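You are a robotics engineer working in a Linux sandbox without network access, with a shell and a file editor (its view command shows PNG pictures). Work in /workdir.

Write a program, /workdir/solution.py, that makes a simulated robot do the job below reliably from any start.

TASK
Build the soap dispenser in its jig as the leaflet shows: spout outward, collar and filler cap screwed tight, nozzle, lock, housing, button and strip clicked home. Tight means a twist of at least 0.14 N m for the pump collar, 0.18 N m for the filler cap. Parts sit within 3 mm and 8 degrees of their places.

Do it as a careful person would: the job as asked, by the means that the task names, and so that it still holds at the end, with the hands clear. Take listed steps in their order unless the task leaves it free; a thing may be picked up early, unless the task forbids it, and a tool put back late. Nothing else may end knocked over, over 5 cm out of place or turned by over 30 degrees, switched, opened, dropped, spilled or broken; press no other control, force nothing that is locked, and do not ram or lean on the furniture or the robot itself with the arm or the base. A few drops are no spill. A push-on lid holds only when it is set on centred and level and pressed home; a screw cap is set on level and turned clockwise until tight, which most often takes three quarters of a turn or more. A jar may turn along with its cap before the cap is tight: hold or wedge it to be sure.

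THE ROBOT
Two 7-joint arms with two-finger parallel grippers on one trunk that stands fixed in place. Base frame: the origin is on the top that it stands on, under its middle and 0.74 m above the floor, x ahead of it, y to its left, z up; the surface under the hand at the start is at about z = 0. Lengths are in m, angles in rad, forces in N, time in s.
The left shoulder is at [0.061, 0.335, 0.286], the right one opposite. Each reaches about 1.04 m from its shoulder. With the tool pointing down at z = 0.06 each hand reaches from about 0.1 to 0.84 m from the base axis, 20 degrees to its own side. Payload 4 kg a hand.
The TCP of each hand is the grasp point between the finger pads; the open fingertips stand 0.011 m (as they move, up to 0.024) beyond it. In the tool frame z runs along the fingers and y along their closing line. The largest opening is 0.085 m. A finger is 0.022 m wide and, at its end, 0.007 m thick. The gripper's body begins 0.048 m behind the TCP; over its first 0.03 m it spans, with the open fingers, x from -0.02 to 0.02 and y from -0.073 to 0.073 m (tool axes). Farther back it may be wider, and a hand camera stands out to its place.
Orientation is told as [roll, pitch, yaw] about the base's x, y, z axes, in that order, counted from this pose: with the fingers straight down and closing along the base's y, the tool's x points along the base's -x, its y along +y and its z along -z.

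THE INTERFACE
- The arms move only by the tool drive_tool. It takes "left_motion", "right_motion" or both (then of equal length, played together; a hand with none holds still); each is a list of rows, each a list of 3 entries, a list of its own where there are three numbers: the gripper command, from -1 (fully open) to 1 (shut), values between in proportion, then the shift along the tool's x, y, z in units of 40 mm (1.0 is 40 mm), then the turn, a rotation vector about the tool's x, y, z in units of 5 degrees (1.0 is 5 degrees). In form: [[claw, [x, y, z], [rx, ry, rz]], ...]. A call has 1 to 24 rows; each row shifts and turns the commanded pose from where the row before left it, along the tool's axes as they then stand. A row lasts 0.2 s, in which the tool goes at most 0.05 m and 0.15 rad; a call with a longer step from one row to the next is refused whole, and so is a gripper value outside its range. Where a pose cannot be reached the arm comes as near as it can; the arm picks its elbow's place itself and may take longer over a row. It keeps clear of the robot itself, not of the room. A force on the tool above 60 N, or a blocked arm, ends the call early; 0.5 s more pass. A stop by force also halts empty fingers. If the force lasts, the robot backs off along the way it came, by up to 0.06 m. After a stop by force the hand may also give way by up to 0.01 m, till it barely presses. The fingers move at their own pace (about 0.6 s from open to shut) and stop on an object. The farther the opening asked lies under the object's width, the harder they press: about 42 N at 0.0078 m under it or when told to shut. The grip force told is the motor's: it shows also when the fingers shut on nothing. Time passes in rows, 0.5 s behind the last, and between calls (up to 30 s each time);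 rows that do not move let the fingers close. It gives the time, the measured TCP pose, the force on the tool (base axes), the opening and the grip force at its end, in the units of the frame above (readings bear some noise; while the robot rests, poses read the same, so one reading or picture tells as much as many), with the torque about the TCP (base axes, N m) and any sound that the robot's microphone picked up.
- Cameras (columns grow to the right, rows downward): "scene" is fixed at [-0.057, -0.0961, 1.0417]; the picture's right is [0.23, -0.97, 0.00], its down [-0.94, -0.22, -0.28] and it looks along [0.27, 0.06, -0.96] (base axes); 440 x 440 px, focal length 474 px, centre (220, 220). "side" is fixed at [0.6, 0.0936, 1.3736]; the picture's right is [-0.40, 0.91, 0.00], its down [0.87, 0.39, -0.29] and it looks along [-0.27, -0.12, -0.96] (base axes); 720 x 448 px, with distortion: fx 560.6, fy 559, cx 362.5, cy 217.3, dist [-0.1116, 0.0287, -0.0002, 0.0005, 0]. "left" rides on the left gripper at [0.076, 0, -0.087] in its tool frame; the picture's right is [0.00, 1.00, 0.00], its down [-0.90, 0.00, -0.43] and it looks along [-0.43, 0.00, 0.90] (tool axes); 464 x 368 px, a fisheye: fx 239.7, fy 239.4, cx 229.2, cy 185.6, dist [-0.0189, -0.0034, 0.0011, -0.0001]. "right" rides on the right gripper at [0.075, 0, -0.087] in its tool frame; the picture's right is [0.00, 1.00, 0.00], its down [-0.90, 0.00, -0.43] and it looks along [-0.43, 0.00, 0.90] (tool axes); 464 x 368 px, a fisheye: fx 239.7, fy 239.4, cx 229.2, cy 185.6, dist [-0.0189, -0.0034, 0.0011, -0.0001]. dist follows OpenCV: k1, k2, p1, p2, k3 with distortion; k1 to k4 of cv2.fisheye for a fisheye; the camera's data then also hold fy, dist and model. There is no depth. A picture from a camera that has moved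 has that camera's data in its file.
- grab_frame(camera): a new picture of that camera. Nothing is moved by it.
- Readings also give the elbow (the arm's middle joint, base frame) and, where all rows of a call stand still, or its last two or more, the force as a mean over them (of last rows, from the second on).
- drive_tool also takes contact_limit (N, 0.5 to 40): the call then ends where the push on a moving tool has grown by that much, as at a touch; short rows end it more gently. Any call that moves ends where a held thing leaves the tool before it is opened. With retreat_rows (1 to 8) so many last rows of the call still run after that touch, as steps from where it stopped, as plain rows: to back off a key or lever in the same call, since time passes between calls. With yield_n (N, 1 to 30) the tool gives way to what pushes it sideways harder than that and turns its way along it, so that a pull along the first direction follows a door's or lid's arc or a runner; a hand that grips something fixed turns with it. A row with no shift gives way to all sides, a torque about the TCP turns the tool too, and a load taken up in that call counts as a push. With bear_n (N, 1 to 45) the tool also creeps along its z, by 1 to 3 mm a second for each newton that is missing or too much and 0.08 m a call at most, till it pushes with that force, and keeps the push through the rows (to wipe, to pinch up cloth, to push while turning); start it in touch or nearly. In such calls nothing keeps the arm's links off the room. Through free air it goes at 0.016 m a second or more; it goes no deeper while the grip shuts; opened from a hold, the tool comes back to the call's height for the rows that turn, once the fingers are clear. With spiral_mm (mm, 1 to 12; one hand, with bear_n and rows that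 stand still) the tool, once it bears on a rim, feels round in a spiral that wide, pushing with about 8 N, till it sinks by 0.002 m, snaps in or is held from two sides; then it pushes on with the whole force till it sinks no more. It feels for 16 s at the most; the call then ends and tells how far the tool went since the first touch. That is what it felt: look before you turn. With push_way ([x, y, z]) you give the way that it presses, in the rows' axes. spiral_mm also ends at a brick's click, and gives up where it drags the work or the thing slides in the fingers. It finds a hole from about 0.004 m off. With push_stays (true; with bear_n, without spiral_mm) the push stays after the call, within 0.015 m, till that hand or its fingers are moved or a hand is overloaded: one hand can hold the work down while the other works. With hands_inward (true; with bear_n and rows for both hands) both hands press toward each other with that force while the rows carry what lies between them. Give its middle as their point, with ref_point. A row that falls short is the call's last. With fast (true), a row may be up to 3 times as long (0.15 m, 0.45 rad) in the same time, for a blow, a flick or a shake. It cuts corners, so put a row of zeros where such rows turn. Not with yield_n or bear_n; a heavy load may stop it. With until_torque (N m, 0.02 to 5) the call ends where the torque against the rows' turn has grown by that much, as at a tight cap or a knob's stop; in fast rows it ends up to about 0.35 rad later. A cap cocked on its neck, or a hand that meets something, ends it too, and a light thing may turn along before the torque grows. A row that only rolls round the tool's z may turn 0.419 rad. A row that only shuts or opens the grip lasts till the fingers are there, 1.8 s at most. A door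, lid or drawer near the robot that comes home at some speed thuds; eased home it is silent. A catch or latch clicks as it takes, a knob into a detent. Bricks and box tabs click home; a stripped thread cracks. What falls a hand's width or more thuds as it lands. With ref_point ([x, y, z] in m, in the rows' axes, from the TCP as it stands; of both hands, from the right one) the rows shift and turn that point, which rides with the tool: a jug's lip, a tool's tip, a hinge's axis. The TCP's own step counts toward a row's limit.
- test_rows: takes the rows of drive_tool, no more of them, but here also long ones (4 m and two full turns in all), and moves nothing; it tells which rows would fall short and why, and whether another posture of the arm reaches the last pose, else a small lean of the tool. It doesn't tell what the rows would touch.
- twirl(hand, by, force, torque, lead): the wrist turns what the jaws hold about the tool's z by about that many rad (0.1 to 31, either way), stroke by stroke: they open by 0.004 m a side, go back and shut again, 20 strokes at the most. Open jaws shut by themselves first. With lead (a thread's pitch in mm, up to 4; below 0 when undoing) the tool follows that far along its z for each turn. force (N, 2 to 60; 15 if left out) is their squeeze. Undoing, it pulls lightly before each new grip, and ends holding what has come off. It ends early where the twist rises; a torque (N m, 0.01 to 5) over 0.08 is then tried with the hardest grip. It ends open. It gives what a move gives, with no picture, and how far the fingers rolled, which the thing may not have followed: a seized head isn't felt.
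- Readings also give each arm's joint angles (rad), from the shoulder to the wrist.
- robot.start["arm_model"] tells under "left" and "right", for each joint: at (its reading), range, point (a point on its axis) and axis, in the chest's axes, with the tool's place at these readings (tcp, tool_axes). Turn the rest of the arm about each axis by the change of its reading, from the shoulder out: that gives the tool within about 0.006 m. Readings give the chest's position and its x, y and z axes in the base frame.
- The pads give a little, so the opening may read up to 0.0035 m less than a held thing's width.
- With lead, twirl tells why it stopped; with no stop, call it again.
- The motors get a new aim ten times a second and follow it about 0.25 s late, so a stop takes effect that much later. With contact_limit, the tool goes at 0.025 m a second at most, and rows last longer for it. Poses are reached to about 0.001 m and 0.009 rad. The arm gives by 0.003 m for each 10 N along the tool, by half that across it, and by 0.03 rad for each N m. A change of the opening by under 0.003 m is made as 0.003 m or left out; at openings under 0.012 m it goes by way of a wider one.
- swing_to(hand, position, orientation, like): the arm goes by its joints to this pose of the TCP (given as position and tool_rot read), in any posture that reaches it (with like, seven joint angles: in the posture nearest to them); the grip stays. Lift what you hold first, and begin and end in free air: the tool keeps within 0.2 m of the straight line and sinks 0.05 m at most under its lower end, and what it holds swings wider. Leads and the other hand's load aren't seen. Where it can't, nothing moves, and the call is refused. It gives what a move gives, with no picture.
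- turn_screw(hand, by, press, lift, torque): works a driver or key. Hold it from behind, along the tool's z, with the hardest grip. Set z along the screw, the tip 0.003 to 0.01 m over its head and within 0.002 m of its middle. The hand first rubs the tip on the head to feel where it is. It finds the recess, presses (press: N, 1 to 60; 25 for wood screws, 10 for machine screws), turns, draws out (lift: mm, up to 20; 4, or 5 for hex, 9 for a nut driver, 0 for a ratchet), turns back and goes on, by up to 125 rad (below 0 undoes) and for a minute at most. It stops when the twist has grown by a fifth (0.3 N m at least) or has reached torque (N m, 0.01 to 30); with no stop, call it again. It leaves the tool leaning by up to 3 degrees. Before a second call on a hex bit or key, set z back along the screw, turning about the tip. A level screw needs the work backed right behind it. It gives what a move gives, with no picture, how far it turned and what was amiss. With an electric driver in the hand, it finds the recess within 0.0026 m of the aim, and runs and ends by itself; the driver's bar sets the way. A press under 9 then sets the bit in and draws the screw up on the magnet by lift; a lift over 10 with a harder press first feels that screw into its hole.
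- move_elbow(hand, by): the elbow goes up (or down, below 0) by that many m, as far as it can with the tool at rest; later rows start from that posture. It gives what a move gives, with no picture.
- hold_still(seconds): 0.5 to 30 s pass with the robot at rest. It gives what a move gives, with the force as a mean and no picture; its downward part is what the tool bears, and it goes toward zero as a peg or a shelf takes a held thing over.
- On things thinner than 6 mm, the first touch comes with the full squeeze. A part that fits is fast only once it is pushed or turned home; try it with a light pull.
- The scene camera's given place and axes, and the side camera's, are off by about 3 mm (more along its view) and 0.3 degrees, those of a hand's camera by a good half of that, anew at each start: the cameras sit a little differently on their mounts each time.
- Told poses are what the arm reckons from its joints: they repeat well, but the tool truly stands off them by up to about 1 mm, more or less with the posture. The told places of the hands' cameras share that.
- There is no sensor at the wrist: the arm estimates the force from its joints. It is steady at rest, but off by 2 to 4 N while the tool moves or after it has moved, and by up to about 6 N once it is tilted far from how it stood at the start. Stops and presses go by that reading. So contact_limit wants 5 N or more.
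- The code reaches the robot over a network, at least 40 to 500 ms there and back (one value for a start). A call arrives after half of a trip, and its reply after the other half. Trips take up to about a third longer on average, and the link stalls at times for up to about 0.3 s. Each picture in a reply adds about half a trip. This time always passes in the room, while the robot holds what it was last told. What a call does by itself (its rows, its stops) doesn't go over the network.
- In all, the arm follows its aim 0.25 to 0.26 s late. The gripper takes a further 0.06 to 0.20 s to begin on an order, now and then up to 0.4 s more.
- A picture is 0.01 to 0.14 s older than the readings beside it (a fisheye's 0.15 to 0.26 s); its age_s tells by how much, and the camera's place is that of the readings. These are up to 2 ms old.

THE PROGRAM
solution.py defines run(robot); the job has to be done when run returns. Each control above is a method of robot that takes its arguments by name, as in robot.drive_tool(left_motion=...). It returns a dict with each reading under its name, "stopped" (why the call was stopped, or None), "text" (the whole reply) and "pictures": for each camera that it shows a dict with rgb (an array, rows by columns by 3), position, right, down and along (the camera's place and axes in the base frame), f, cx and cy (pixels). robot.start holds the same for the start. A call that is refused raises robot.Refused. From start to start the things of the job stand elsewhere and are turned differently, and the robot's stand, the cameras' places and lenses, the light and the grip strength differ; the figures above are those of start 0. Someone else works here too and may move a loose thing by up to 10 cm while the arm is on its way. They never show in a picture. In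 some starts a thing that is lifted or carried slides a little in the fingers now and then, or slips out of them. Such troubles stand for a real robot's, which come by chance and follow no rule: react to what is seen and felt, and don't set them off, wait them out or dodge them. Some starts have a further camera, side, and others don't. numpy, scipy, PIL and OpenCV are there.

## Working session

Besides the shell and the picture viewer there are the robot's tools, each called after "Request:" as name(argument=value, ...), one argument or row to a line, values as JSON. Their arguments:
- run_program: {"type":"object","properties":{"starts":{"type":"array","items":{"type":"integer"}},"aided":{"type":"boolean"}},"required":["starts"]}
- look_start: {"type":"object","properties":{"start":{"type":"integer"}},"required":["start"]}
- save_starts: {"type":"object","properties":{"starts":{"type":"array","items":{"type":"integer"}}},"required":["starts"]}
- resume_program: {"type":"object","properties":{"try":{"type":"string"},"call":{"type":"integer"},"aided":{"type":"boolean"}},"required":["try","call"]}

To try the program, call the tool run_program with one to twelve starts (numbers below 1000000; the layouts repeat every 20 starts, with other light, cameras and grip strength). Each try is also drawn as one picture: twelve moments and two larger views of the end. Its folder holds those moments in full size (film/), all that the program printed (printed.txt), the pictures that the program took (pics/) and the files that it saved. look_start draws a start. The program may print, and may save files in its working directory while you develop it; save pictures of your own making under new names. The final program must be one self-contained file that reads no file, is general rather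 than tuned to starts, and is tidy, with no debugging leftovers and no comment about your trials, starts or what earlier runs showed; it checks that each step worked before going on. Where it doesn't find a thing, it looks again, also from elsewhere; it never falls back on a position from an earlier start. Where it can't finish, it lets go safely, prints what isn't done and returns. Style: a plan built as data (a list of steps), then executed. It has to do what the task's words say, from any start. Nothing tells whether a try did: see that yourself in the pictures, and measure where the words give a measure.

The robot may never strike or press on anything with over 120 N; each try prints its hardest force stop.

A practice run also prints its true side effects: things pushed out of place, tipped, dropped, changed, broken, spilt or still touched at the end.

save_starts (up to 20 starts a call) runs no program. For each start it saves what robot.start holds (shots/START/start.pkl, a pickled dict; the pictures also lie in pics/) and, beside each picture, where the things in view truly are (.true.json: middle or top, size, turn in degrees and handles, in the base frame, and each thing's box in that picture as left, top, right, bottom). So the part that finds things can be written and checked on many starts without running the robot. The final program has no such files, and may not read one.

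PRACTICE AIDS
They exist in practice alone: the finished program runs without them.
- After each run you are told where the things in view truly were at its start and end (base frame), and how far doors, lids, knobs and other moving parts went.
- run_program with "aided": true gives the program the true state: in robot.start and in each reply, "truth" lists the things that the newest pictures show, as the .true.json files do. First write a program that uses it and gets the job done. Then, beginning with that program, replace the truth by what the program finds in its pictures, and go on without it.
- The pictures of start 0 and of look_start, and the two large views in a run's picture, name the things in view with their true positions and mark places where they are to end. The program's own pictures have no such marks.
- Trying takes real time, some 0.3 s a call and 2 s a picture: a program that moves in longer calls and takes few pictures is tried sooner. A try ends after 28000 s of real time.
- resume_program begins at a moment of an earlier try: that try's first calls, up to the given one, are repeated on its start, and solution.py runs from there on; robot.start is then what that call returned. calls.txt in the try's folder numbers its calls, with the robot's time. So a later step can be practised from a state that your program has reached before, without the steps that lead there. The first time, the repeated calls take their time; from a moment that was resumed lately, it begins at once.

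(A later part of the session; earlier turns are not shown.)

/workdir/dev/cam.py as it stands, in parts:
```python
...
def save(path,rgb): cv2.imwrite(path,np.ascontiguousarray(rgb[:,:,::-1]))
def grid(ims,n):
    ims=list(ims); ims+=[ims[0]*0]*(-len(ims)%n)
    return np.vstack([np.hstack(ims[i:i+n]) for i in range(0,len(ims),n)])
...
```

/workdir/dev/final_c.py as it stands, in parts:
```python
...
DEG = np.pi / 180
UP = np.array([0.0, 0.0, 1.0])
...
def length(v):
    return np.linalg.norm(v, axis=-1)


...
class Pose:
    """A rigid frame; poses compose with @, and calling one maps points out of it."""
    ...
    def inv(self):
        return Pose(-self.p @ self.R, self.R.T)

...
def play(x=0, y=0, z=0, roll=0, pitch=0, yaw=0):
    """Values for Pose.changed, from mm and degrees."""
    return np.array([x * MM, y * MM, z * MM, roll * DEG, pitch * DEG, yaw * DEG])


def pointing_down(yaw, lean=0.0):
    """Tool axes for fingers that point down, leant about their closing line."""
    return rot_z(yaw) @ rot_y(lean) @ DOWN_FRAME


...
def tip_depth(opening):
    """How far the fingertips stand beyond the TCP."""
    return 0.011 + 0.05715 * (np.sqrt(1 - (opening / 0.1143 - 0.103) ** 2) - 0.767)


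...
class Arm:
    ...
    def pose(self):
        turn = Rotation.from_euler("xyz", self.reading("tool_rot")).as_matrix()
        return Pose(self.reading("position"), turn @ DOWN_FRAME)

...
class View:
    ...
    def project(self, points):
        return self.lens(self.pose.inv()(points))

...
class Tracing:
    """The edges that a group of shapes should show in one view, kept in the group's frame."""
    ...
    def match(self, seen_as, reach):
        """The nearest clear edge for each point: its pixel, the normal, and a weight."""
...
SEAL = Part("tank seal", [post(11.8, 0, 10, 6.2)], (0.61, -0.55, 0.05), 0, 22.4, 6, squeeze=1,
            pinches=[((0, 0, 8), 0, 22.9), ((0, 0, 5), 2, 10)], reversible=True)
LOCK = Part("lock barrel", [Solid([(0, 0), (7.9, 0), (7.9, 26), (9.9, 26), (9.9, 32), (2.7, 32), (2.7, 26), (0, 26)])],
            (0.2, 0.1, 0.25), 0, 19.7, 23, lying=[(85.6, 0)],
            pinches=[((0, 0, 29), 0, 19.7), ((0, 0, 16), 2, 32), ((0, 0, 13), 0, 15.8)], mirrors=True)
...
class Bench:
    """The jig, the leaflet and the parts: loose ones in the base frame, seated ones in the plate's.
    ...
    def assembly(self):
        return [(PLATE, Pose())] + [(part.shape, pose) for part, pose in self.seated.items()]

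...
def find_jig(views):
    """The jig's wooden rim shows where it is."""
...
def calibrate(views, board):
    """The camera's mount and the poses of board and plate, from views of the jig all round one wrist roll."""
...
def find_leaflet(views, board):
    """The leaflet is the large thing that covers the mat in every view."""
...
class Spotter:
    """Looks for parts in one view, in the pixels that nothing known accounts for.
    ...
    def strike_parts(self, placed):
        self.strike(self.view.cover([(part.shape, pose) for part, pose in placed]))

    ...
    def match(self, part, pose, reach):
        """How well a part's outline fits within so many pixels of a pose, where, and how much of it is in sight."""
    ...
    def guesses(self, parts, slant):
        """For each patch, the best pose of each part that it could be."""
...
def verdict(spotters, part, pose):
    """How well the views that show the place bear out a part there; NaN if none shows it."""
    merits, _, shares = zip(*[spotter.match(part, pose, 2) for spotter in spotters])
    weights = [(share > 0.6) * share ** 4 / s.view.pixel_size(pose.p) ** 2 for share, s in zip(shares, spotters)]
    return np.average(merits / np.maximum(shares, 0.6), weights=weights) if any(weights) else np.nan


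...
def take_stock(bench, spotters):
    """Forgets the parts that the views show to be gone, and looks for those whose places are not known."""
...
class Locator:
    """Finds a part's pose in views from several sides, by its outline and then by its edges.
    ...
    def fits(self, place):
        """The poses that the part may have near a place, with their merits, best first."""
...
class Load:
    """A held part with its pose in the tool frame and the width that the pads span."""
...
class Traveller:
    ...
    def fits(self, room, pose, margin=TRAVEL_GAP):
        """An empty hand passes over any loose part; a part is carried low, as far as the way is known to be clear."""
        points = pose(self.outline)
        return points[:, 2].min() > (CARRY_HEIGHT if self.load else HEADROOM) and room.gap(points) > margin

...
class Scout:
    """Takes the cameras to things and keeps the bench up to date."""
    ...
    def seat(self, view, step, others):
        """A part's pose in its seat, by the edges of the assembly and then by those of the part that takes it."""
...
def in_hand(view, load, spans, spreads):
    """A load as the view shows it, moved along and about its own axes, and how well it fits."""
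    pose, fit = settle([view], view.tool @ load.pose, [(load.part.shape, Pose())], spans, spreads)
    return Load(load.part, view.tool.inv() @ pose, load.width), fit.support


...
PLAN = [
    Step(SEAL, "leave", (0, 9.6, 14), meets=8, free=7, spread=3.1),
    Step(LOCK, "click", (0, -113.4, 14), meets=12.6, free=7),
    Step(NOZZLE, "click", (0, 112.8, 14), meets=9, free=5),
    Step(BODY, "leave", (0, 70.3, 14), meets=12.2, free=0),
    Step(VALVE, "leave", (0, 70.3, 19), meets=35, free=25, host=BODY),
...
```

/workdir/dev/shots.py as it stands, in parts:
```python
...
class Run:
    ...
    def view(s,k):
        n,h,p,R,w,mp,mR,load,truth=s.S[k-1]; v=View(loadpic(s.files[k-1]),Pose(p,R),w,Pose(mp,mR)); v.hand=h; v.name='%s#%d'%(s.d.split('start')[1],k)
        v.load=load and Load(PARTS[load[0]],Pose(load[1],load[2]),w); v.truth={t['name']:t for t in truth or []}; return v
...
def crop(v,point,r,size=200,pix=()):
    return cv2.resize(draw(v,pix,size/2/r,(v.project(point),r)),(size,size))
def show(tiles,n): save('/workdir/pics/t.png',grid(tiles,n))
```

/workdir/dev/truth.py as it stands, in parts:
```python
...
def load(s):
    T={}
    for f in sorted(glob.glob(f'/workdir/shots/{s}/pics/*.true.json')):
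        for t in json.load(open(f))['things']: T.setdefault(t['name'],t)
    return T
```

View /tmp/sheetA.png

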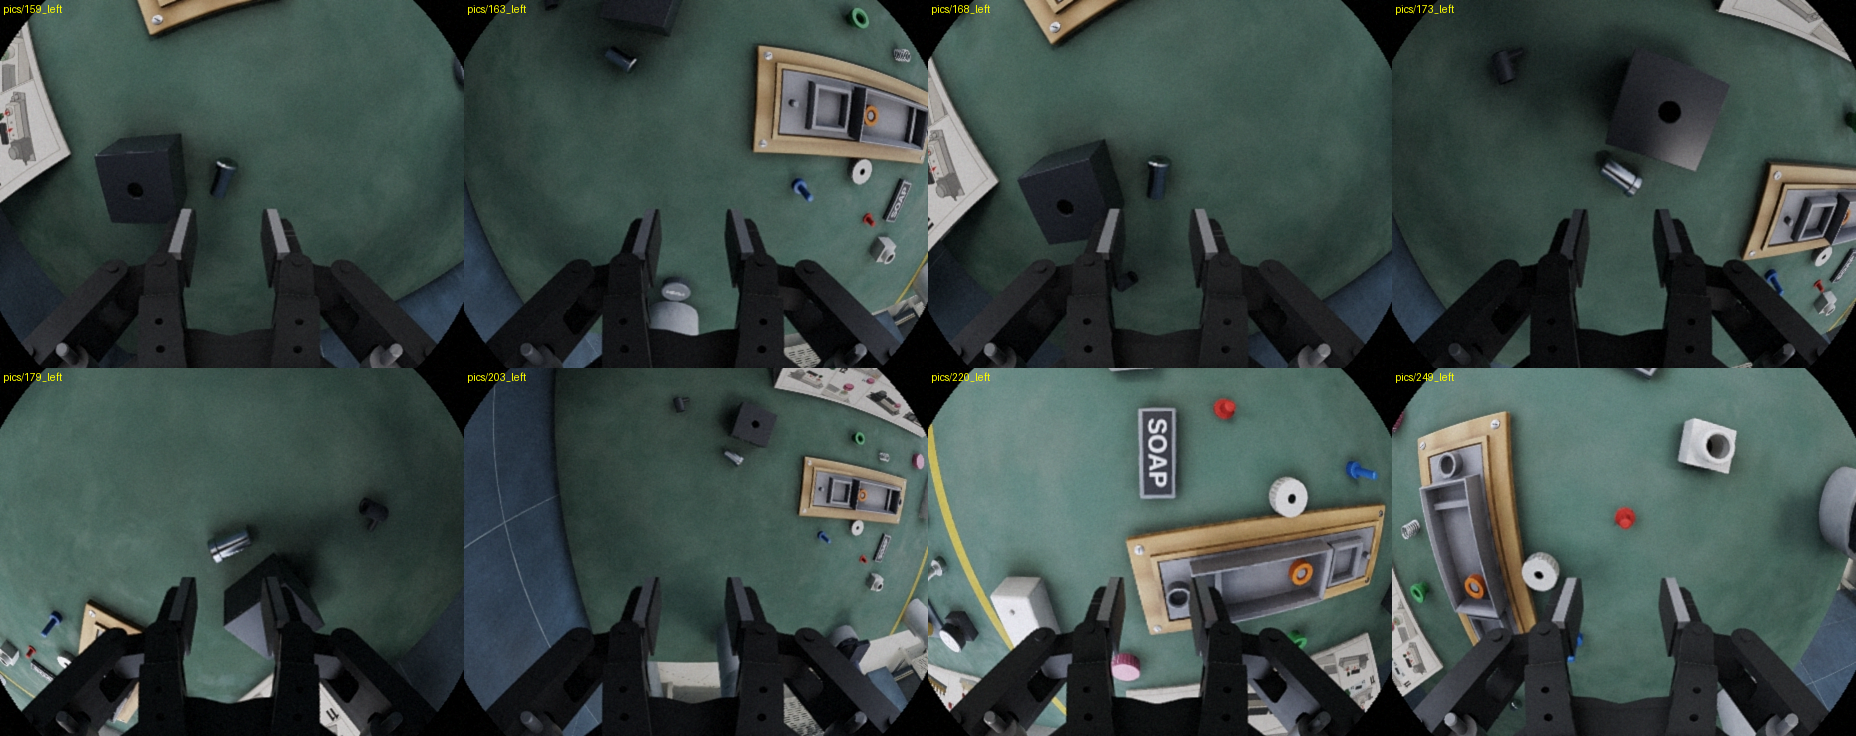

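View /tmp/sheetB.png

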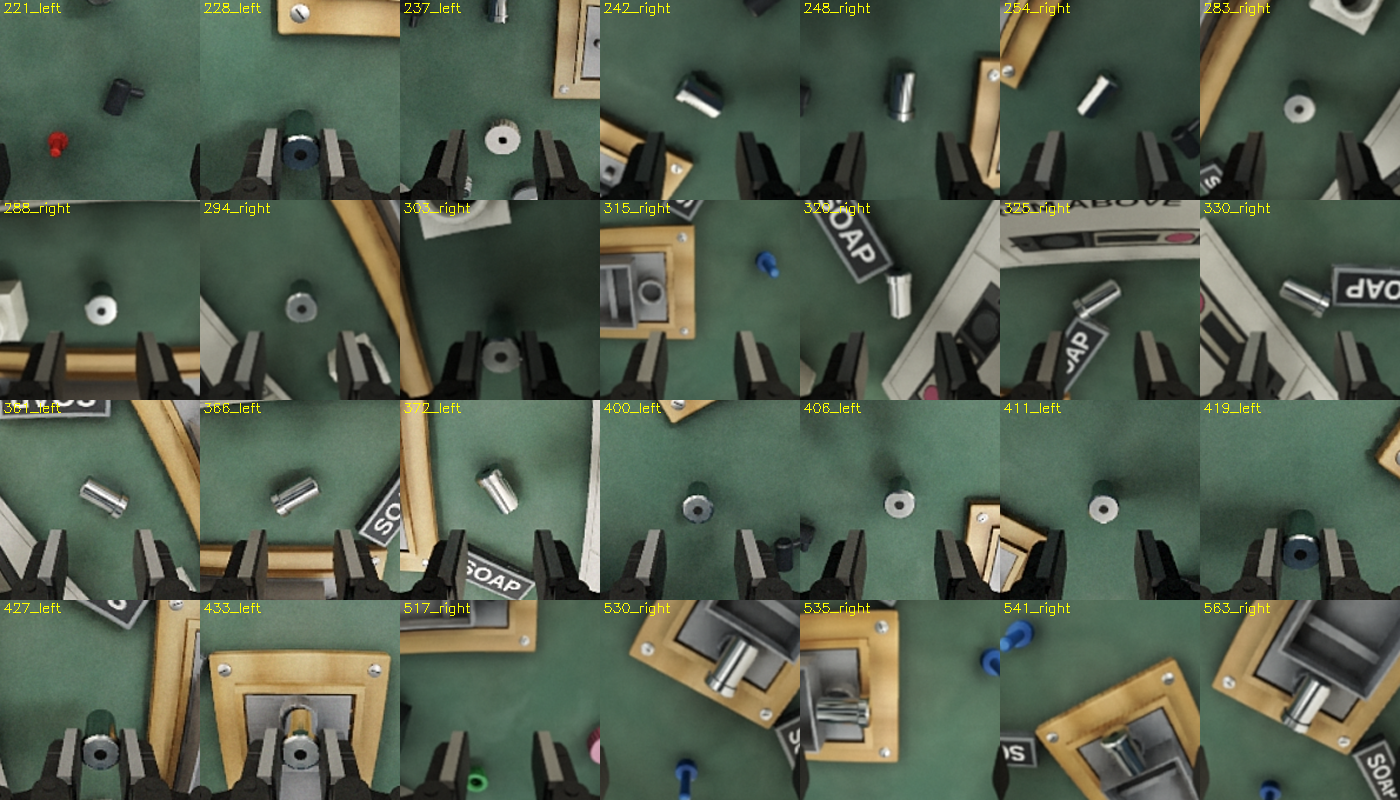

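```bash
cd /workdir; export OMP_NUM_THREADS=1 OPENBLAS_NUM_THREADS=1; cat > /tmp/base.py <<'EOF'
exec(open('/workdir/dev/case.py').read())
def files(d): return [f for f in sorted(glob.glob('/workdir/runs/'+d+'/pics/*.png'),key=lambda f:int(os.path.basename(f).split('_')[0])) if not os.path.basename(f).startswith('000_')]
def start(d):
    F=files(d); V=[view(f) for f in F[:8]]; B=Bench(); B.board=B.plate=find_jig(V); M={}
    for h,a in (('right',8),('left',12)): M[h],B.board,B.plate=calibrate([view(f) for f in F[a:a+4]],B.board)
    V=[view(f,mount=M) for f in F[:8]]; B.leaflet=find_leaflet(V,B.board); take_stock(B,[Spotter(v,B) for v in V])
    return F,B,M
EOF
cat > /tmp/a626.py <<'EOF'
exec(open('/tmp/base.py').read())
F,B,M=start('035_start626'); print('plate',B.plate.p*1000,B.plate.yaw/DEG,{h:(m.p*1000) for h,m in M.items()})
B.seated[SEAL]=PLAN[0].seat; del B.loose[SEAL],B.loose[LOCK]
def log(*a): print(*a)
class Mv: bench=B
sc=Scout(Mv()); tiles=[]
for k in (48,49,50,75,76,77,81,82,83,87,88,89,93,94,95):
    v=view(F[k-1],0.0197,M)
    hold=Pose(UP*(LOCK.tip+tip_depth(LOCK.width)),pointing_down(np.pi/2)); load=Load(LOCK,hold.inv(),LOCK.width)
    seen,sup=in_hand(v,load,play(y=4),play(0.8,0.5,0.4))
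    print(k,v.hand,'tool',np.round(v.tool.p*1000,1),'inhand',np.round((seen.pose.p-load.pose.p)*1000,1),round(sup,2),'lock at',np.round((v.tool@seen.pose).p*1000,1))
    P=v.tool@seen.pose; T=Tracing(v,P,[(LOCK.shape,Pose())]); pix=list(v.project(P(T.points)))
    if k in (49,50,76,77,82,83,88,89,94,95):
        s=sc.seat(v,PLAN[1],[(LOCK.shape,P)]); print('    seat',np.round(s.p*1000,1))
        T=Tracing(v,B.plate,B.assembly(),[(LOCK.shape,P)]); pix+=list(v.project(B.plate(T.points)))
    tiles.append(crop(v,P(np.array([0,0,0.01])),45,300,pix))
show(tiles,5)
EOF
cat > /tmp/a634.py <<'EOF'
exec(open('/tmp/base.py').read())
F,B,M=start('035_start634'); print({p.name:np.round(P.p,3) for p,P in B.loose.items()})
B.seated[SEAL]=PLAN[0].seat; del B.loose[SEAL],B.loose[LOCK]
sp=[Spotter(view(F[k-1],0.048,M),B) for k in (28,29,30)]
for s in sp: s.strike_parts(B.loose.items())
place=np.array([0.459,0.363,0.015]); Lc=Locator(sp,B,LOCK); fits=Lc.fits(place)
for m,P in fits[:6]: print(round(m,2),np.round(P(LOCK.shape.middle),3),round(P.tilt/DEG),round(P.yaw/DEG),'verdict',verdict(sp,LOCK,P),[round(s.match(LOCK,P,2)[0],2) for s in sp])
tiles=[crop(s.view,place,36,220) for s in sp]
for s in sp:
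    im=s.view.image; s.view.image=np.repeat((s.marks*127+128)[...,None],3,2).astype(np.float32); tiles.append(crop(s.view,place,36,220)); s.view.image=im
save('/workdir/pics/t2.png',grid(tiles,6))
for name,ks in (('s1',range(31,39)),('s2',range(42,50)),('s3',range(55,63))):
    sp=[Spotter(view(F[k-1],0.048,M),B) for k in ks]
    print(name,'lock verdict',[round(float(verdict(sp,LOCK,P)),2) for m,P in fits[:2]],'spring as lock',[round(float(verdict(sp,LOCK,P)),2) for s in sp for p,P in s.guesses([LOCK],0.6) if length(P.p-[0.507,0.027,0])<0.03])
EOF
(python3 /tmp/a626.py > /tmp/o0.txt 2>&1 & python3 /tmp/a634.py > /tmp/o1.txt 2>&1; wait); cat /tmp/o0.txt /tmp/o1.txt; sed -n '388,470p' runs/035_start626/calls.txt | awk '{printf "%s:%s ",$2,substr($4,1,2)}'
```

```text
plate [265.89 -18.97   0.  ] -0.12898823466851767 {'right': array([-1.05,  0.71, -0.6 ]), 'left': array([-0.15,  1.02, -2.12])}
48 left tool [332.1 182.3  47.3] inhand [ 0.5 -0.1  0.1] 0.49 lock at [332.4 182.   -0. ]
49 left tool [354.9 -94.2  80.1] inhand [0.4 0.  0.1] 0.64 lock at [354.9 -94.7  32.9]
   plate [0.2  1.06 0.41] -0.001606854880058311 sup 0.7050212583145269 478
    seat [ 266.1 -131.3   14. ]
50 left tool [ 265.7 -135.6   80.4] inhand [ 0.6  0.  -0. ] 0.6 lock at [ 265.6 -136.3   33.2]
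   plate [ 0.98 -0.55  0.52] -0.09473012546015742 sup 0.6052986563894516 229
    seat [ 266.9 -131.9   14. ]
75 right tool [369.7 -77.6  47.2] inhand [-0.3  0.1  0.2] 0.39 lock at [370.  -77.9  -0.2]
76 right tool [ 354.6 -176.9   79.6] inhand [ 0.4  0.2 -0. ] 0.46 lock at [ 354.9 -176.6   32.5]
   plate [-0.07 -1.78  0.53] 0.09192422216444975 sup 0.6357838870450218 576
    seat [ 267.2 -133.6   14. ]
77 right tool [ 266.8 -139.    80. ] inhand [-0.4  0.3  0.2] 0.54 lock at [ 267.  -139.4   32.6]
   plate [ 0.44 -0.26  0.13] -0.13233632690978095 sup 0.6418024354397396 819
    seat [ 267.2 -133.9   14. ]
81 right tool [ 370.8 -102.    46.7] inhand [-0.4  0.   0.3] 0.43 lock at [ 370.9 -102.5   -0.8]
82 right tool [ 355.1 -180.1   79.7] inhand [-0.6  0.1  0. ] 0.49 lock at [ 355.  -180.8   32.5]
   plate [-0.29 -1.11  0.32] 0.08640014780709289 sup 0.6630828286926134 546
    seat [ 267.3 -135.    14. ]
83 right tool [ 266.7 -141.3   79.5] inhand [-1.   0.2  0.1] 0.53 lock at [ 266.9 -142.4   32.2]
   plate [0.24 0.   0.2 ] -0.10070159414340955 sup 0.6553889790604435 788
    seat [ 267.2 -135.    14. ]
87 right tool [ 349.2 -241.8   46.9] inhand [-0.1  0.1  0.2] 0.38 lock at [ 349.4 -241.9   -0.6]
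88 right tool [ 355.3 -183.7   79.8] inhand [-0.3 -0.2  0.3] 0.51 lock at [ 355.2 -183.9   32.4]
   plate [-0.28  0.3   0.51] 0.08893056533963575 sup 0.6487203281611774 534
    seat [ 267.3 -134.7   14. ]
89 right tool [ 266.9 -140.7   79.8] inhand [-0.3  0.   0.1] 0.49 lock at [ 267.  -140.9   32.5]
   plate [ 0.08 -0.46  0.38] -0.053896418885349455 sup 0.6236153914002145 796
    seat [ 267.1 -135.2   14. ]
93 left tool [369.2 -59.6  46.8] inhand [-0.7  0.   0.1] 0.43 lock at [369.2 -58.9  -0.5]
94 left tool [ 355.3 -102.1   79.9] inhand [-0.5 -0.1  0.2] 0.62 lock at [ 355.3 -101.6   32.4]
   plate [-0.07  2.01  1.67] -0.06689787092847722 sup 0.7048436288886506 427
    seat [ 267.  -133.1   14. ]
95 left tool [ 266.7 -143.8   79.6] inhand [-0.6 -0.3  0.2] 0.58 lock at [ 266.7 -143.3   32.2]
   plate [0.03 1.36 0.24] -0.1530567853817588 sup 0.6242059996047975 196
    seat [ 266.8 -131.8   14. ]
{'tank seal': array([ 0.28, -0.14,  0.  ]), 'lock barrel': array([0.43, 0.31, 0.01]), 'soap nozzle': array([0.54, 0.45, 0.01]), 'pump body': array([ 0.2 , -0.04, -0.  ]), 'check valve': array([ 0.26,  0.03, -0.  ]), 'pump spring': array([0.51, 0.03, 0.  ]), 'blue piston': array([0.32, 0.17, 0.  ]), 'pump collar': array([0.34, 0.08, 0.  ]), 'pump housing': array([0.52, 0.34, 0.  ]), 'push button': array([0.15, 0.32, 0.  ]), 'soap tank': array([ 0.45, -0.2 , -0.  ]), 'front strip': array([ 0.29, -0.03, -0.  ]), 'filler sieve': array([0.53, 0.11, 0.  ]), 'filler cap': array([ 0.53, -0.11,  0.  ])}
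0.95 [0.46 0.36 0.01] 86 -33 verdict 0.5496067197330574 [np.float64(0.48), np.float64(0.59), np.float64(0.58)]
0.77 [0.46 0.36 0.01] 86 139 verdict 0.5025378813399995 [np.float64(0.38), np.float64(0.59), np.float64(0.55)]
0.57 [0.46 0.36 0.02] 0 51 verdict 0.3053582678506827 [np.float64(0.27), np.float64(0.28), np.float64(0.36)]
0.54 [0.46 0.36 0.02] 180 12 verdict 0.29301497715308356 [np.float64(0.32), np.float64(0.31), np.float64(0.25)]
s1 lock verdict [0.6, 0.54] spring as lock [0.67, 0.44, 0.65, 0.53]
s2 lock verdict [0.57, 0.45] spring as lock [0.63, 0.51, 0.65, 0.39]
s3 lock verdict [0.59, 0.54] spring as lock [0.65, 0.52, 0.64, 0.46]
729.5:dr 730.8:dr 732.0:dr 733.3:dr 734.7:dr 735.6:dr 736.5:dr 737.9:dr 739.0:dr 740.4:dr 741.5:dr 742.7:dr 744.0:dr 745.2:dr 746.5:dr 747.7:dr 748.6:dr 750.0:dr 751.1:dr 752.5:dr 753.6:dr 754.7:dr 756.1:dr 757.4:dr 758.6:dr 759.7:dr 760.9:dr 762.2:dr 763.4:dr 764.7:dr 765.9:dr 767.2:dr 768.5:dr 769.7:dr 770.7:dr 771.8:dr 773.2:dr 774.3:dr 775.3:dr 776.6:dr 778.0:dr 779.3:dr 780.2:dr 781.2:dr 782.5:dr 783.7:dr 785.0:dr 786.0:dr 787.7:dr 789.1:dr 790.4:dr 791.6:dr 792.7:dr 793.8:dr 795.0:dr 796.1:dr 797.3:dr 798.4:dr 799.6:dr 800.7:dr 802.5:dr 804.0:dr 804.8:dr 805.9:dr 807.1:dr 808.2:dr 809.4:dr 810.5:dr 811.6:dr 812.8:dr 813.9:dr 815.1:dr 816.2:dr 817.4:dr 819.1:dr 820.1:ho 821.5:dr 822.6:ho 827.5:sw 836.1:sw 837.1:ho 837.2:gr 838.5:dr 
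```

View /workdir/pics/t.png

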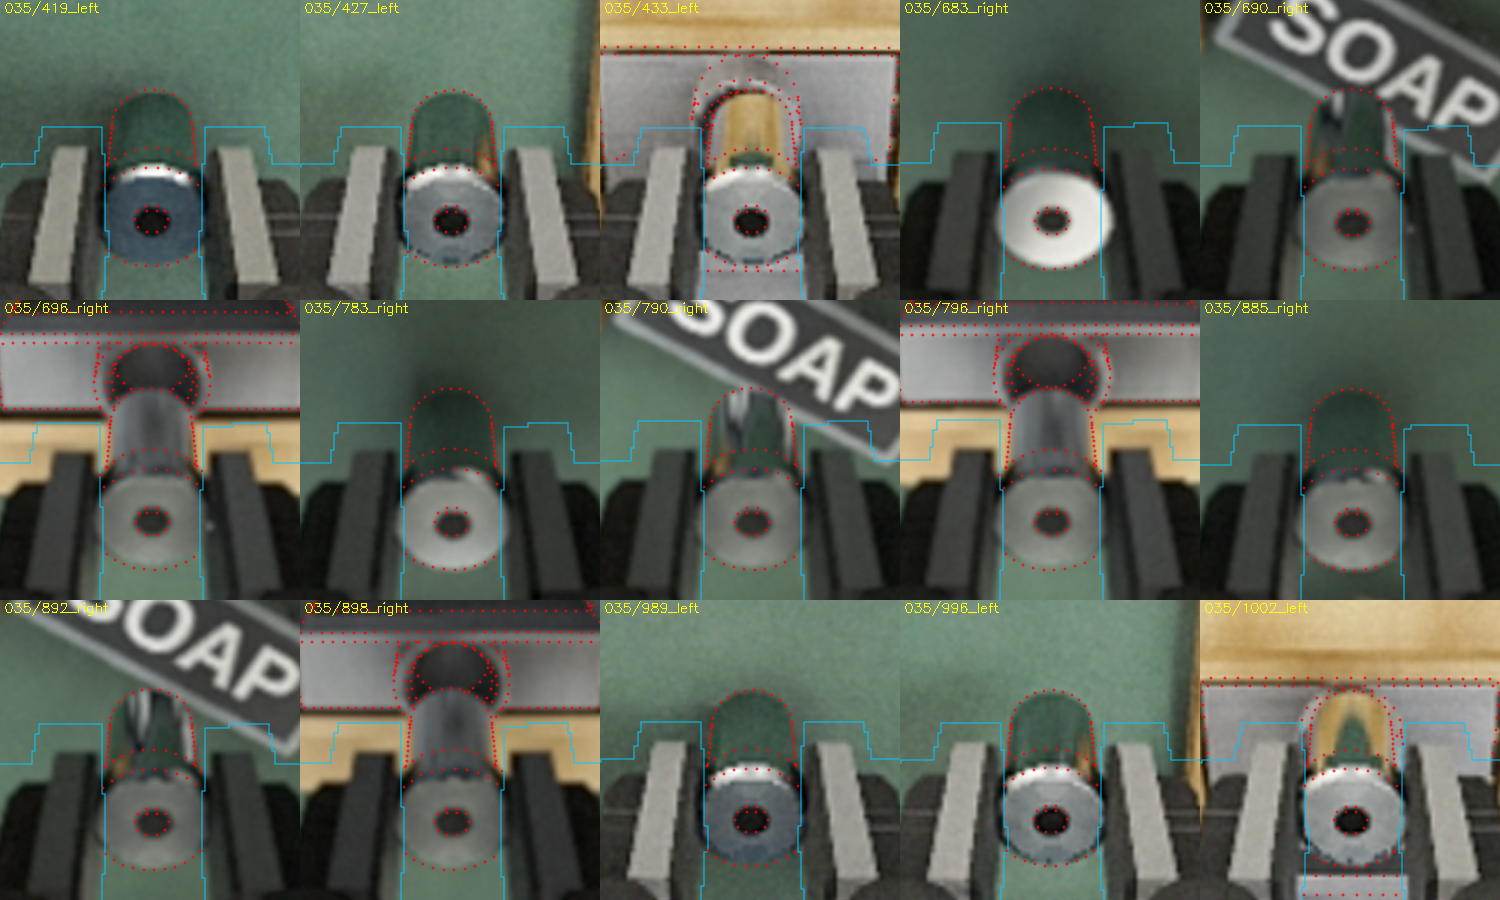

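View /workdir/pics/t2.png

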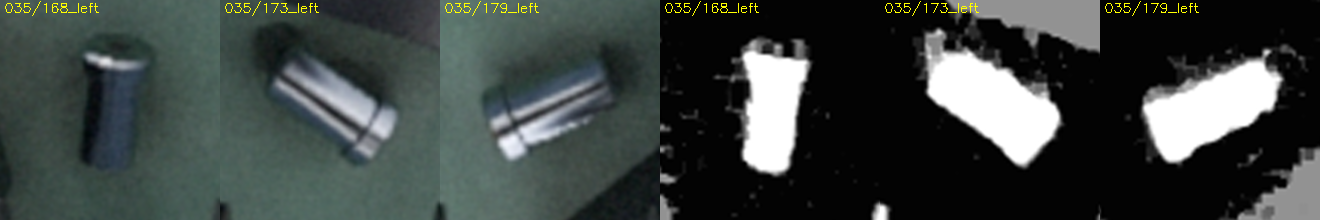

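```bash
cd /workdir; wc -l src/*; cat src/k_scout*
```

```text
   119 src/a_geometry.py
   158 src/b_arm.py
   126 src/c_drive.py
   162 src/d_shapes.py
   216 src/e_camera.py
   121 src/f_parts.py
    64 src/g_bench.py
   390 src/h_find.py
   217 src/i_move.py
   252 src/j_grip.py
   239 src/k_scout.py
   281 src/l_work.py
    30 src/m_plan.py
  2375 total


# ---------------------------------------------------------------- looking

SURVEY = [("right", 0.45, -0.3), ("right", 0.19, -0.3), ("right", 0.19, -0.06), ("right", 0.45, -0.06),
          ("left", 0.45, 0.38), ("left", 0.19, 0.38), ("left", 0.19, 0.16), ("left", 0.45, 0.16)]
SURVEY_SHIFTS = [(0, 0, 0), (-0.05, 0.05, 0.03), (0.04, -0.05, 0.02)]
SURVEY_HEIGHT, JIG_HEIGHT, CLOSE_HEIGHT = 0.3, 0.16, 0.11
AWKWARD = [(0.04, 25 * DEG), (0.08, 30 * DEG), (-0.03, -15 * DEG), (0.06, 45 * DEG), (-0.06, -30 * DEG)]
STRAIGHT_ABOVE = [(0.07, 0.0), (0.03, 0.0), (-0.02, 0.0)] + AWKWARD
ASLANT = [(0.0, 0.0), (0.04, 0.0), (-0.04, 0.0)] + AWKWARD
SURE, CLEAR_LEAD = 1.0, 0.15


class Scout:
    """Takes the cameras to things and keeps the bench up to date."""

    def __init__(self, mover):
        self.mover, self.bench = mover, mover.bench
        self.surveys = 0
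        self.refuted = {}
        self.record = []

    def nearer_arm(self, point):
        return self.mover.take("left" if point[1] > 0 else "right")

    def survey(self):
        """Views of the whole workplace with the arms that took them, each time from other places."""
        shift, found = SURVEY_SHIFTS[self.surveys % len(SURVEY_SHIFTS)], []
        self.surveys += 1
        for hand, x, y in SURVEY:
            arm = self.mover.take(hand)
            pose = Pose((x, y, SURVEY_HEIGHT), pointing_down(np.pi)).moved(shift)
            if self.mover.admits(arm, pose) and self.mover.reach(arm, pose):
                found.append((arm, arm.look()))
        return found

    def rolled(self, arm, height, yaws):
        """Views of the jig from over its middle, with the wrist rolled to each yaw that it can have."""
        views = []
        for yaw in yaws:
            pose = Pose(self.bench.board.p + UP * height, pointing_down(SIDES[arm.hand] * yaw * DEG))
            if self.mover.admits(arm, pose):
                if not views:
                    self.mover.travel(arm, pose)
                arm.swing(pose, inverse(arm.hand, pose))
                views.append(arm.look())
        return views

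    def view_jig(self):
        """Views of the jig from its two ends; they are always taken from the same places, so as to be compared."""
        arm = self.nearer_arm(self.bench.board.p)
        arm.jaws(FULL_OPENING)
        return self.rolled(arm, JIG_HEIGHT, (90, 270))

    def get_bearings(self):
        """Finds the jig and the leaflet, calibrates both cameras on the jig, and finds the parts."""
        bench, seen = self.bench, self.survey()
        views = [view for _, view in seen]
        bench.board = bench.plate = find_jig(views)
        bench.leaflet = find_leaflet(views, bench.board)
        for hand in reversed(SIDES):
            arm = self.mover.take(hand)
            around = self.rolled(arm, CLOSE_HEIGHT, (-10, 75, 160, 245))
            if len(around) < 3:
                raise Trouble("the hands cannot look at the jig from all sides")
            arm.mount, bench.board, bench.plate = calibrate(around, bench.board)
        for arm, view in seen:
            view.set_mount(arm.mount)
        bench.leaflet = find_leaflet(views, bench.board)
        take_stock(bench, [Spotter(view, bench) for view in views])
        self.record = self.view_jig()

    def look_from(self, arm, poses):
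        """A view from the first of the poses that the hand gets to, or None."""
        for pose in islice((pose for pose in poses if self.mover.admits(arm, pose)), 8):
            if self.mover.reach(arm, pose):
                return arm.look()
        return None

    def overhead(self, arm, point, yaw, least, vantages=STRAIGHT_ABOVE):
        """A close view of a point: by this hand, from the first vantage and at this yaw, as far as there is room."""
        turns = sorted(np.arange(-150, 181, 30) * DEG, key=abs)
        poses = [Pose(point * [1, 1, 0], rot_z(yaw + turn)) @ Pose((aside, 0, least + rise), pointing_down(0, lean))
                 for (aside, lean), turn, rise in product(vantages, turns, (0, 0.015, 0.03, 0.045, 0.06, 0.08))]
        for hand in [arm.hand] if arm.load else [arm.hand, other_hand(arm.hand)]:
            view = self.look_from(self.mover.take(hand), poses)
            if view:
                return view
        raise Trouble("no camera can get close to it")

    def jig_spotters(self):
        return [Spotter(view, self.bench, before) for view, before in zip(self.view_jig(), self.record)]

    def sweeps(self, part, surveys):
        """Sets of views in which to look for a part: round its last place, on the jig, and then everywhere."""
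        bench, place = self.bench, self.bench.astray.pop(part, None)
        if place is not None:
            yield [Spotter(self.overhead(self.nearer_arm(place), place, np.pi, JIG_HEIGHT), bench)]
        if part in bench.upset:
            yield self.jig_spotters()
        for _ in range(surveys):
            spotters = [Spotter(view, bench) for _, view in self.survey()]
            bench.loose = {other: pose for other, pose in bench.loose.items()
                           if bench.upset & {part, other} or np.isnan(verdict(spotters, other, pose))}
            yield spotters

    def search(self, part, surveys):
        """Looks for a part whose place is not known; whether it was found."""
        for spotters in self.sweeps(part, surveys):
            take_stock(self.bench, spotters)
            log('search', part.name, len(spotters), 'missing', [p.name for p in self.bench.missing()])
            if part in self.bench.loose:
                return True
            places = leftovers(self.bench, spotters, part)[:2]
            if any(self.examine(self.nearer_arm(place), part, place) for place in places):
                return True
        return False

    def find(self, part):
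        """Makes sure of a part's place, and looks for others that have gone astray, as they may be in the way."""
        bench = self.bench
        for other in list(bench.astray):
            if other is not part and other in bench.missing():
                self.search(other, surveys=1)
        if part not in bench.loose and not self.search(part, surveys=len(SURVEY_SHIFTS)):
            raise Trouble("it is nowhere to be seen")

    def inspect(self, arm, part, yaw):
        """Takes a loose part's exact pose; false if it is not where it was thought to be."""
        bench = self.bench
        middle = bench.loose[part](part.shape.middle)
        if part not in bench.upset:
            view = self.overhead(arm, middle, yaw, CLOSE_HEIGHT)
            take_stock(bench, [Spotter(view, bench)])
            if part not in bench.loose or length(bench.loose[part](part.shape.middle) - middle) > 0.02:
                return False
            fits = close_fits(view, bench, part)
            merit, pose = self.likeliest(part, fits)
            log('inspect', part.name, np.array([f[0] for f in fits]), error(part, pose))
            if merit > SURE and (part.mirrors or all(rival < merit - CLEAR_LEAD for rival, _ in fits[1:])):
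                bench.note(part, pose)
                return True
        return self.review(arm, part)

    def review(self, arm, part):
        """Forgets a loose part's pose and takes it anew; whether the part is there."""
        self.bench.lose(part)
        return self.examine(arm, part, self.bench.astray[part])

    def likeliest(self, part, fits):
        """The best fit, leaving out those with the ends the way round that the fingers have found wrong."""
        refuted = self.refuted.get(part, np.zeros(3))
        return next((fit for fit in fits if fit[1].R[:, 2] @ refuted < 0.8), fits[0])

    def examine(self, arm, part, place):
        """Looks at a place from three sides for a part that may lie any way up; whether it is there."""
        bench = self.bench
        near_jig = Room(BOARD.blocks(bench.board)).gap(place[None] * [1, 1, 0]) < 0.03
        spotters = self.jig_spotters() if near_jig else []
        for yaw in np.array([60, 180, 300]) * DEG * SIDES[arm.hand]:
            view = self.overhead(arm, place, yaw, 0.08 + part.shape.size.max() / 2, ASLANT)
            spotters.append(Spotter(view, bench))
        for spotter in spotters:
            spotter.strike_parts(bench.loose.items())
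        fits = Locator(spotters, bench, part).fits(place)
        merit, pose = self.likeliest(part, fits)
        log('examine', part.name, len(spotters), place, np.array([f[0] for f in fits[:4]]), error(part, pose))
        if not merit > SURE - 0.1 * bench.doubts(part, place):
            bench.mistaken.append((part, place))
            return False
        bench.note(part, pose)
        bench.astray.pop(part, None)
        bench.upset.add(part)
        return True

    def beside_jig(self, arm, over):
        """A view of a seat and of the load, which hangs over the mat beside the jig, turned as it is over the seat."""
        board, reach = self.bench.board, 0.075 + length(arm.load.part.shape.high[:2])
        near = np.sign(arm.aim.p[0] - board.p[0])
        poses = [Pose([board.p[0] + side * reach, over.p[1], rise], over.R).moved(-back * over.R[:, 0])
                 for side, rise, back in product((near, -near), np.arange(0.05, 0.2, 0.015), (0.04, 0.0))]
        return self.look_from(arm, poses) or self.overhead(arm, over.p, over.yaw, 0.085)

    def seat(self, view, step, others):
        """A part's pose in its seat, by the edges of the assembly and then by those of the part that takes it."""
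        bench = self.bench
        others = [(BOARD, bench.board)] + others
        plate, fit = settle([view], bench.plate, bench.assembly(), play(2, 2, yaw=0.9), play(2, 2, 1, yaw=1.1), others)
        log('   plate', (plate.p - bench.plate.p) / MM, plate.yaw / DEG, 'sup', fit.support, fit.count)
        if fit.support < 0.2:
            raise Trouble("the assembly does not look as it should")
        bench.plate = Pose(plate.p * [1, 1, 0], plate.R)
        if step.host:
            home = bench.seated[step.host]
            others += [(shape, plate @ pose) for shape, pose in bench.assembly() if shape is not step.host.shape]
            host, _ = settle([view], plate @ home, [(step.host.shape, Pose())],
                             play(), play(0.5, 0.5, yaw=0.3), others)
            plate = host @ home.inv()
        return Pose(plate(step.seat.p) * [1, 1, 0] + UP * step.seat.p[2], plate.R)

    def in_place(self, views, step):
        """Whether the jig has changed, since it was last recorded, where a part shows in its seat, if it does."""
        part, home = step.part, self.bench.plate @ step.seat
        changed = []
        for view, before in zip(views, self.record):
            tracing = Tracing(view, home, [(part.shape, Pose())], self.bench.fixtures(), spacing=1.5)
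            near = cv2.dilate(view.changes(before), np.ones((3, 3), np.uint8))
            changed += list(view.lookup(near, view.project(home(tracing.points))) > 0)
        log('   in place', part.name, sum(changed) / (len(changed) + 1e-9), len(changed), error(part, home))
        return len(changed) < 20 or np.mean(changed) > 0.25

    def confirm(self, step):
        """Records the jig with a part in its seat, unless the part is missed there and found somewhere else."""
        bench, part, views = self.bench, step.part, self.view_jig()
        del bench.seated[part]
        if not self.in_place(views, step):
            bench.drop(part, bench.plate(step.seat.p))
            if self.search(part, surveys=1) and not bench.lies_in(step):
                raise Trouble("it is not in its seat")
        bench.loose.pop(part, None)
        bench.astray.pop(part, None)
        bench.seated[part], self.record = step.seat, views


def in_hand(view, load, spans, spreads):
    """A load as the view shows it, moved along and about its own axes, and how well it fits."""
    pose, fit = settle([view], view.tool @ load.pose, [(load.part.shape, Pose())], spans, spreads)
    return Load(load.part, view.tool.inv() @ pose, load.width), fit.support


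def spun(view, bench, load):
    """A load, turned as its outline against the mat shows it if it is one that can spin in the fingers."""
    if not load.part.spins:
        return load
    spotter = Spotter(view, bench)
    poses = [load.pose.changed(play(yaw=turn)) for turn in sorted(range(-36, 37, 2), key=abs)]
    rough = max(poses, key=lambda pose: spotter.filling(load.part, view.tool @ pose))
    return in_hand(view, Load(load.part, rough, load.width), play(), play(0.2, 0.2, 0.2, yaw=3))[0]
```

```bash
cd /workdir; cat /tmp/a626.py; cat /tmp/base.py; cat /tmp/a634.py; ls runs | tail -15; cat src/g_bench*
```

```text
exec(open('/tmp/base.py').read())
F,B,M=start('035_start626'); print('plate',B.plate.p*1000,B.plate.yaw/DEG,{h:(m.p*1000) for h,m in M.items()})
B.seated[SEAL]=PLAN[0].seat; del B.loose[SEAL],B.loose[LOCK]
def log(*a): print(*a)
class Mv: bench=B
sc=Scout(Mv()); tiles=[]
for k in (48,49,50,75,76,77,81,82,83,87,88,89,93,94,95):
    v=view(F[k-1],0.0197,M)
    hold=Pose(UP*(LOCK.tip+tip_depth(LOCK.width)),pointing_down(np.pi/2)); load=Load(LOCK,hold.inv(),LOCK.width)
    seen,sup=in_hand(v,load,play(y=4),play(0.8,0.5,0.4))
    print(k,v.hand,'tool',np.round(v.tool.p*1000,1),'inhand',np.round((seen.pose.p-load.pose.p)*1000,1),round(sup,2),'lock at',np.round((v.tool@seen.pose).p*1000,1))
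    P=v.tool@seen.pose; T=Tracing(v,P,[(LOCK.shape,Pose())]); pix=list(v.project(P(T.points)))
    if k in (49,50,76,77,82,83,88,89,94,95):
        s=sc.seat(v,PLAN[1],[(LOCK.shape,P)]); print('    seat',np.round(s.p*1000,1))
        T=Tracing(v,B.plate,B.assembly(),[(LOCK.shape,P)]); pix+=list(v.project(B.plate(T.points)))
    tiles.append(crop(v,P(np.array([0,0,0.01])),45,300,pix))
show(tiles,5)
exec(open('/workdir/dev/case.py').read())
def files(d): return [f for f in sorted(glob.glob('/workdir/runs/'+d+'/pics/*.png'),key=lambda f:int(os.path.basename(f).split('_')[0])) if not os.path.basename(f).startswith('000_')]
def start(d):
    F=files(d); V=[view(f) for f in F[:8]]; B=Bench(); B.board=B.plate=find_jig(V); M={}
    for h,a in (('right',8),('left',12)): M[h],B.board,B.plate=calibrate([view(f) for f in F[a:a+4]],B.board)
    V=[view(f,mount=M) for f in F[:8]]; B.leaflet=find_leaflet(V,B.board); take_stock(B,[Spotter(v,B) for v in V])
    return F,B,M
exec(open('/tmp/base.py').read())
F,B,M=start('035_start634'); print({p.name:np.round(P.p,3) for p,P in B.loose.items()})
B.seated[SEAL]=PLAN[0].seat; del B.loose[SEAL],B.loose[LOCK]
sp=[Spotter(view(F[k-1],0.048,M),B) for k in (28,29,30)]
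for s in sp: s.strike_parts(B.loose.items())
place=np.array([0.459,0.363,0.015]); Lc=Locator(sp,B,LOCK); fits=Lc.fits(place)
for m,P in fits[:6]: print(round(m,2),np.round(P(LOCK.shape.middle),3),round(P.tilt/DEG),round(P.yaw/DEG),'verdict',verdict(sp,LOCK,P),[round(s.match(LOCK,P,2)[0],2) for s in sp])
tiles=[crop(s.view,place,36,220) for s in sp]
for s in sp:
    im=s.view.image; s.view.image=np.repeat((s.marks*127+128)[...,None],3,2).astype(np.float32); tiles.append(crop(s.view,place,36,220)); s.view.image=im
save('/workdir/pics/t2.png',grid(tiles,6))
for name,ks in (('s1',range(31,39)),('s2',range(42,50)),('s3',range(55,63))):
    sp=[Spotter(view(F[k-1],0.048,M),B) for k in ks]
    print(name,'lock verdict',[round(float(verdict(sp,LOCK,P)),2) for m,P in fits[:2]],'spring as lock',[round(float(verdict(sp,LOCK,P)),2) for s in sp for p,P in s.guesses([LOCK],0.6) if length(P.p-[0.507,0.027,0])<0.03])
034_start621
034_start622
034_start623
035_start624
035_start625
035_start626
035_start627
035_start628
035_start629
035_start630
035_start631
035_start632
035_start633
035_start634
035_start637


# ---------------------------------------------------------------- what is known of the workplace

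class Bench:
    """The jig, the leaflet and the parts: loose ones in the base frame, seated ones in the plate's.

    upset: the parts that may lie any way up; astray: where parts were last before they went missing;
    mistaken: the places where a close look did not bear a part out.
    """

    def __init__(self):
        self.board = self.plate = self.leaflet = None
        self.loose, self.seated, self.astray = {}, {}, {}
        self.upset, self.mistaken = set(), []

    def note(self, part, pose):
        """Records where a part was seen; one on the mat that seems to stick in the jig is moved out of it."""
        room, points = Room(BOARD.blocks(self.board)), pose(part.shape.points)
        shifts = lattice((-0.005, 0.005), (-0.005, 0.005), (0, 0), MM)[::2] * (points[:, 2].min() < 0.003)
        shift = max(shifts, key=lambda shift: min(0.0, room.gap(points + shift)) - 0.5 * length(shift))
        self.loose[part] = pose.moved(shift)

    def lose(self, part):
        self.astray[part] = self.loose.pop(part)(part.shape.middle)

    def drop(self, part, place):
        self.astray[part] = place
        self.upset.add(part)

    def doubts(self, part, place):
        return sum(other is part and length((spot - place)[:2]) < 0.025 for other, spot in self.mistaken)

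    def missing(self):
        return [part for part in KIT if part not in self.loose and part not in self.seated]

    def lies_in(self, step):
        """Whether a loose part rests in its seat."""
        pose, home = self.loose[step.part], self.plate @ step.seat
        turned = step.part.ways and abs(wrap(pose.yaw - home.yaw, 2 * np.pi / step.part.ways)) > 6 * DEG
        return length(pose.p - home.p) < 0.004 and pose.tilt < 8 * DEG and not turned

    def owns(self, point):
        """Whether a place lies on this workplace, and not on the neighbour's."""
        x, y, _ = self.board.inv()(point)
        return x < 0.375 and OWN_SIDE[0] < y < OWN_SIDE[1]

    def assembly(self):
        return [(PLATE, Pose())] + [(part.shape, pose) for part, pose in self.seated.items()]

    def fixtures(self):
        found = [(ROBOT, Pose())]
        if self.board is not None:
            found += [(BOARD, self.board)] + [(shape, self.plate @ pose) for shape, pose in self.assembly()]
        return found + ([] if self.leaflet is None else [(LEAFLET, self.leaflet)])

    def things(self, but=None):
        return self.fixtures() + [(part.shape, pose) for part, pose in self.loose.items() if part is not but]

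    def blocks(self, but=None):
        blocks = [block for shape, pose in self.things(but) for block in shape.blocks(pose)]
        if self.board is not None:
            blocks += [Block(self.board @ block.pose, block.half) for block in SURROUNDINGS]
        return blocks
```

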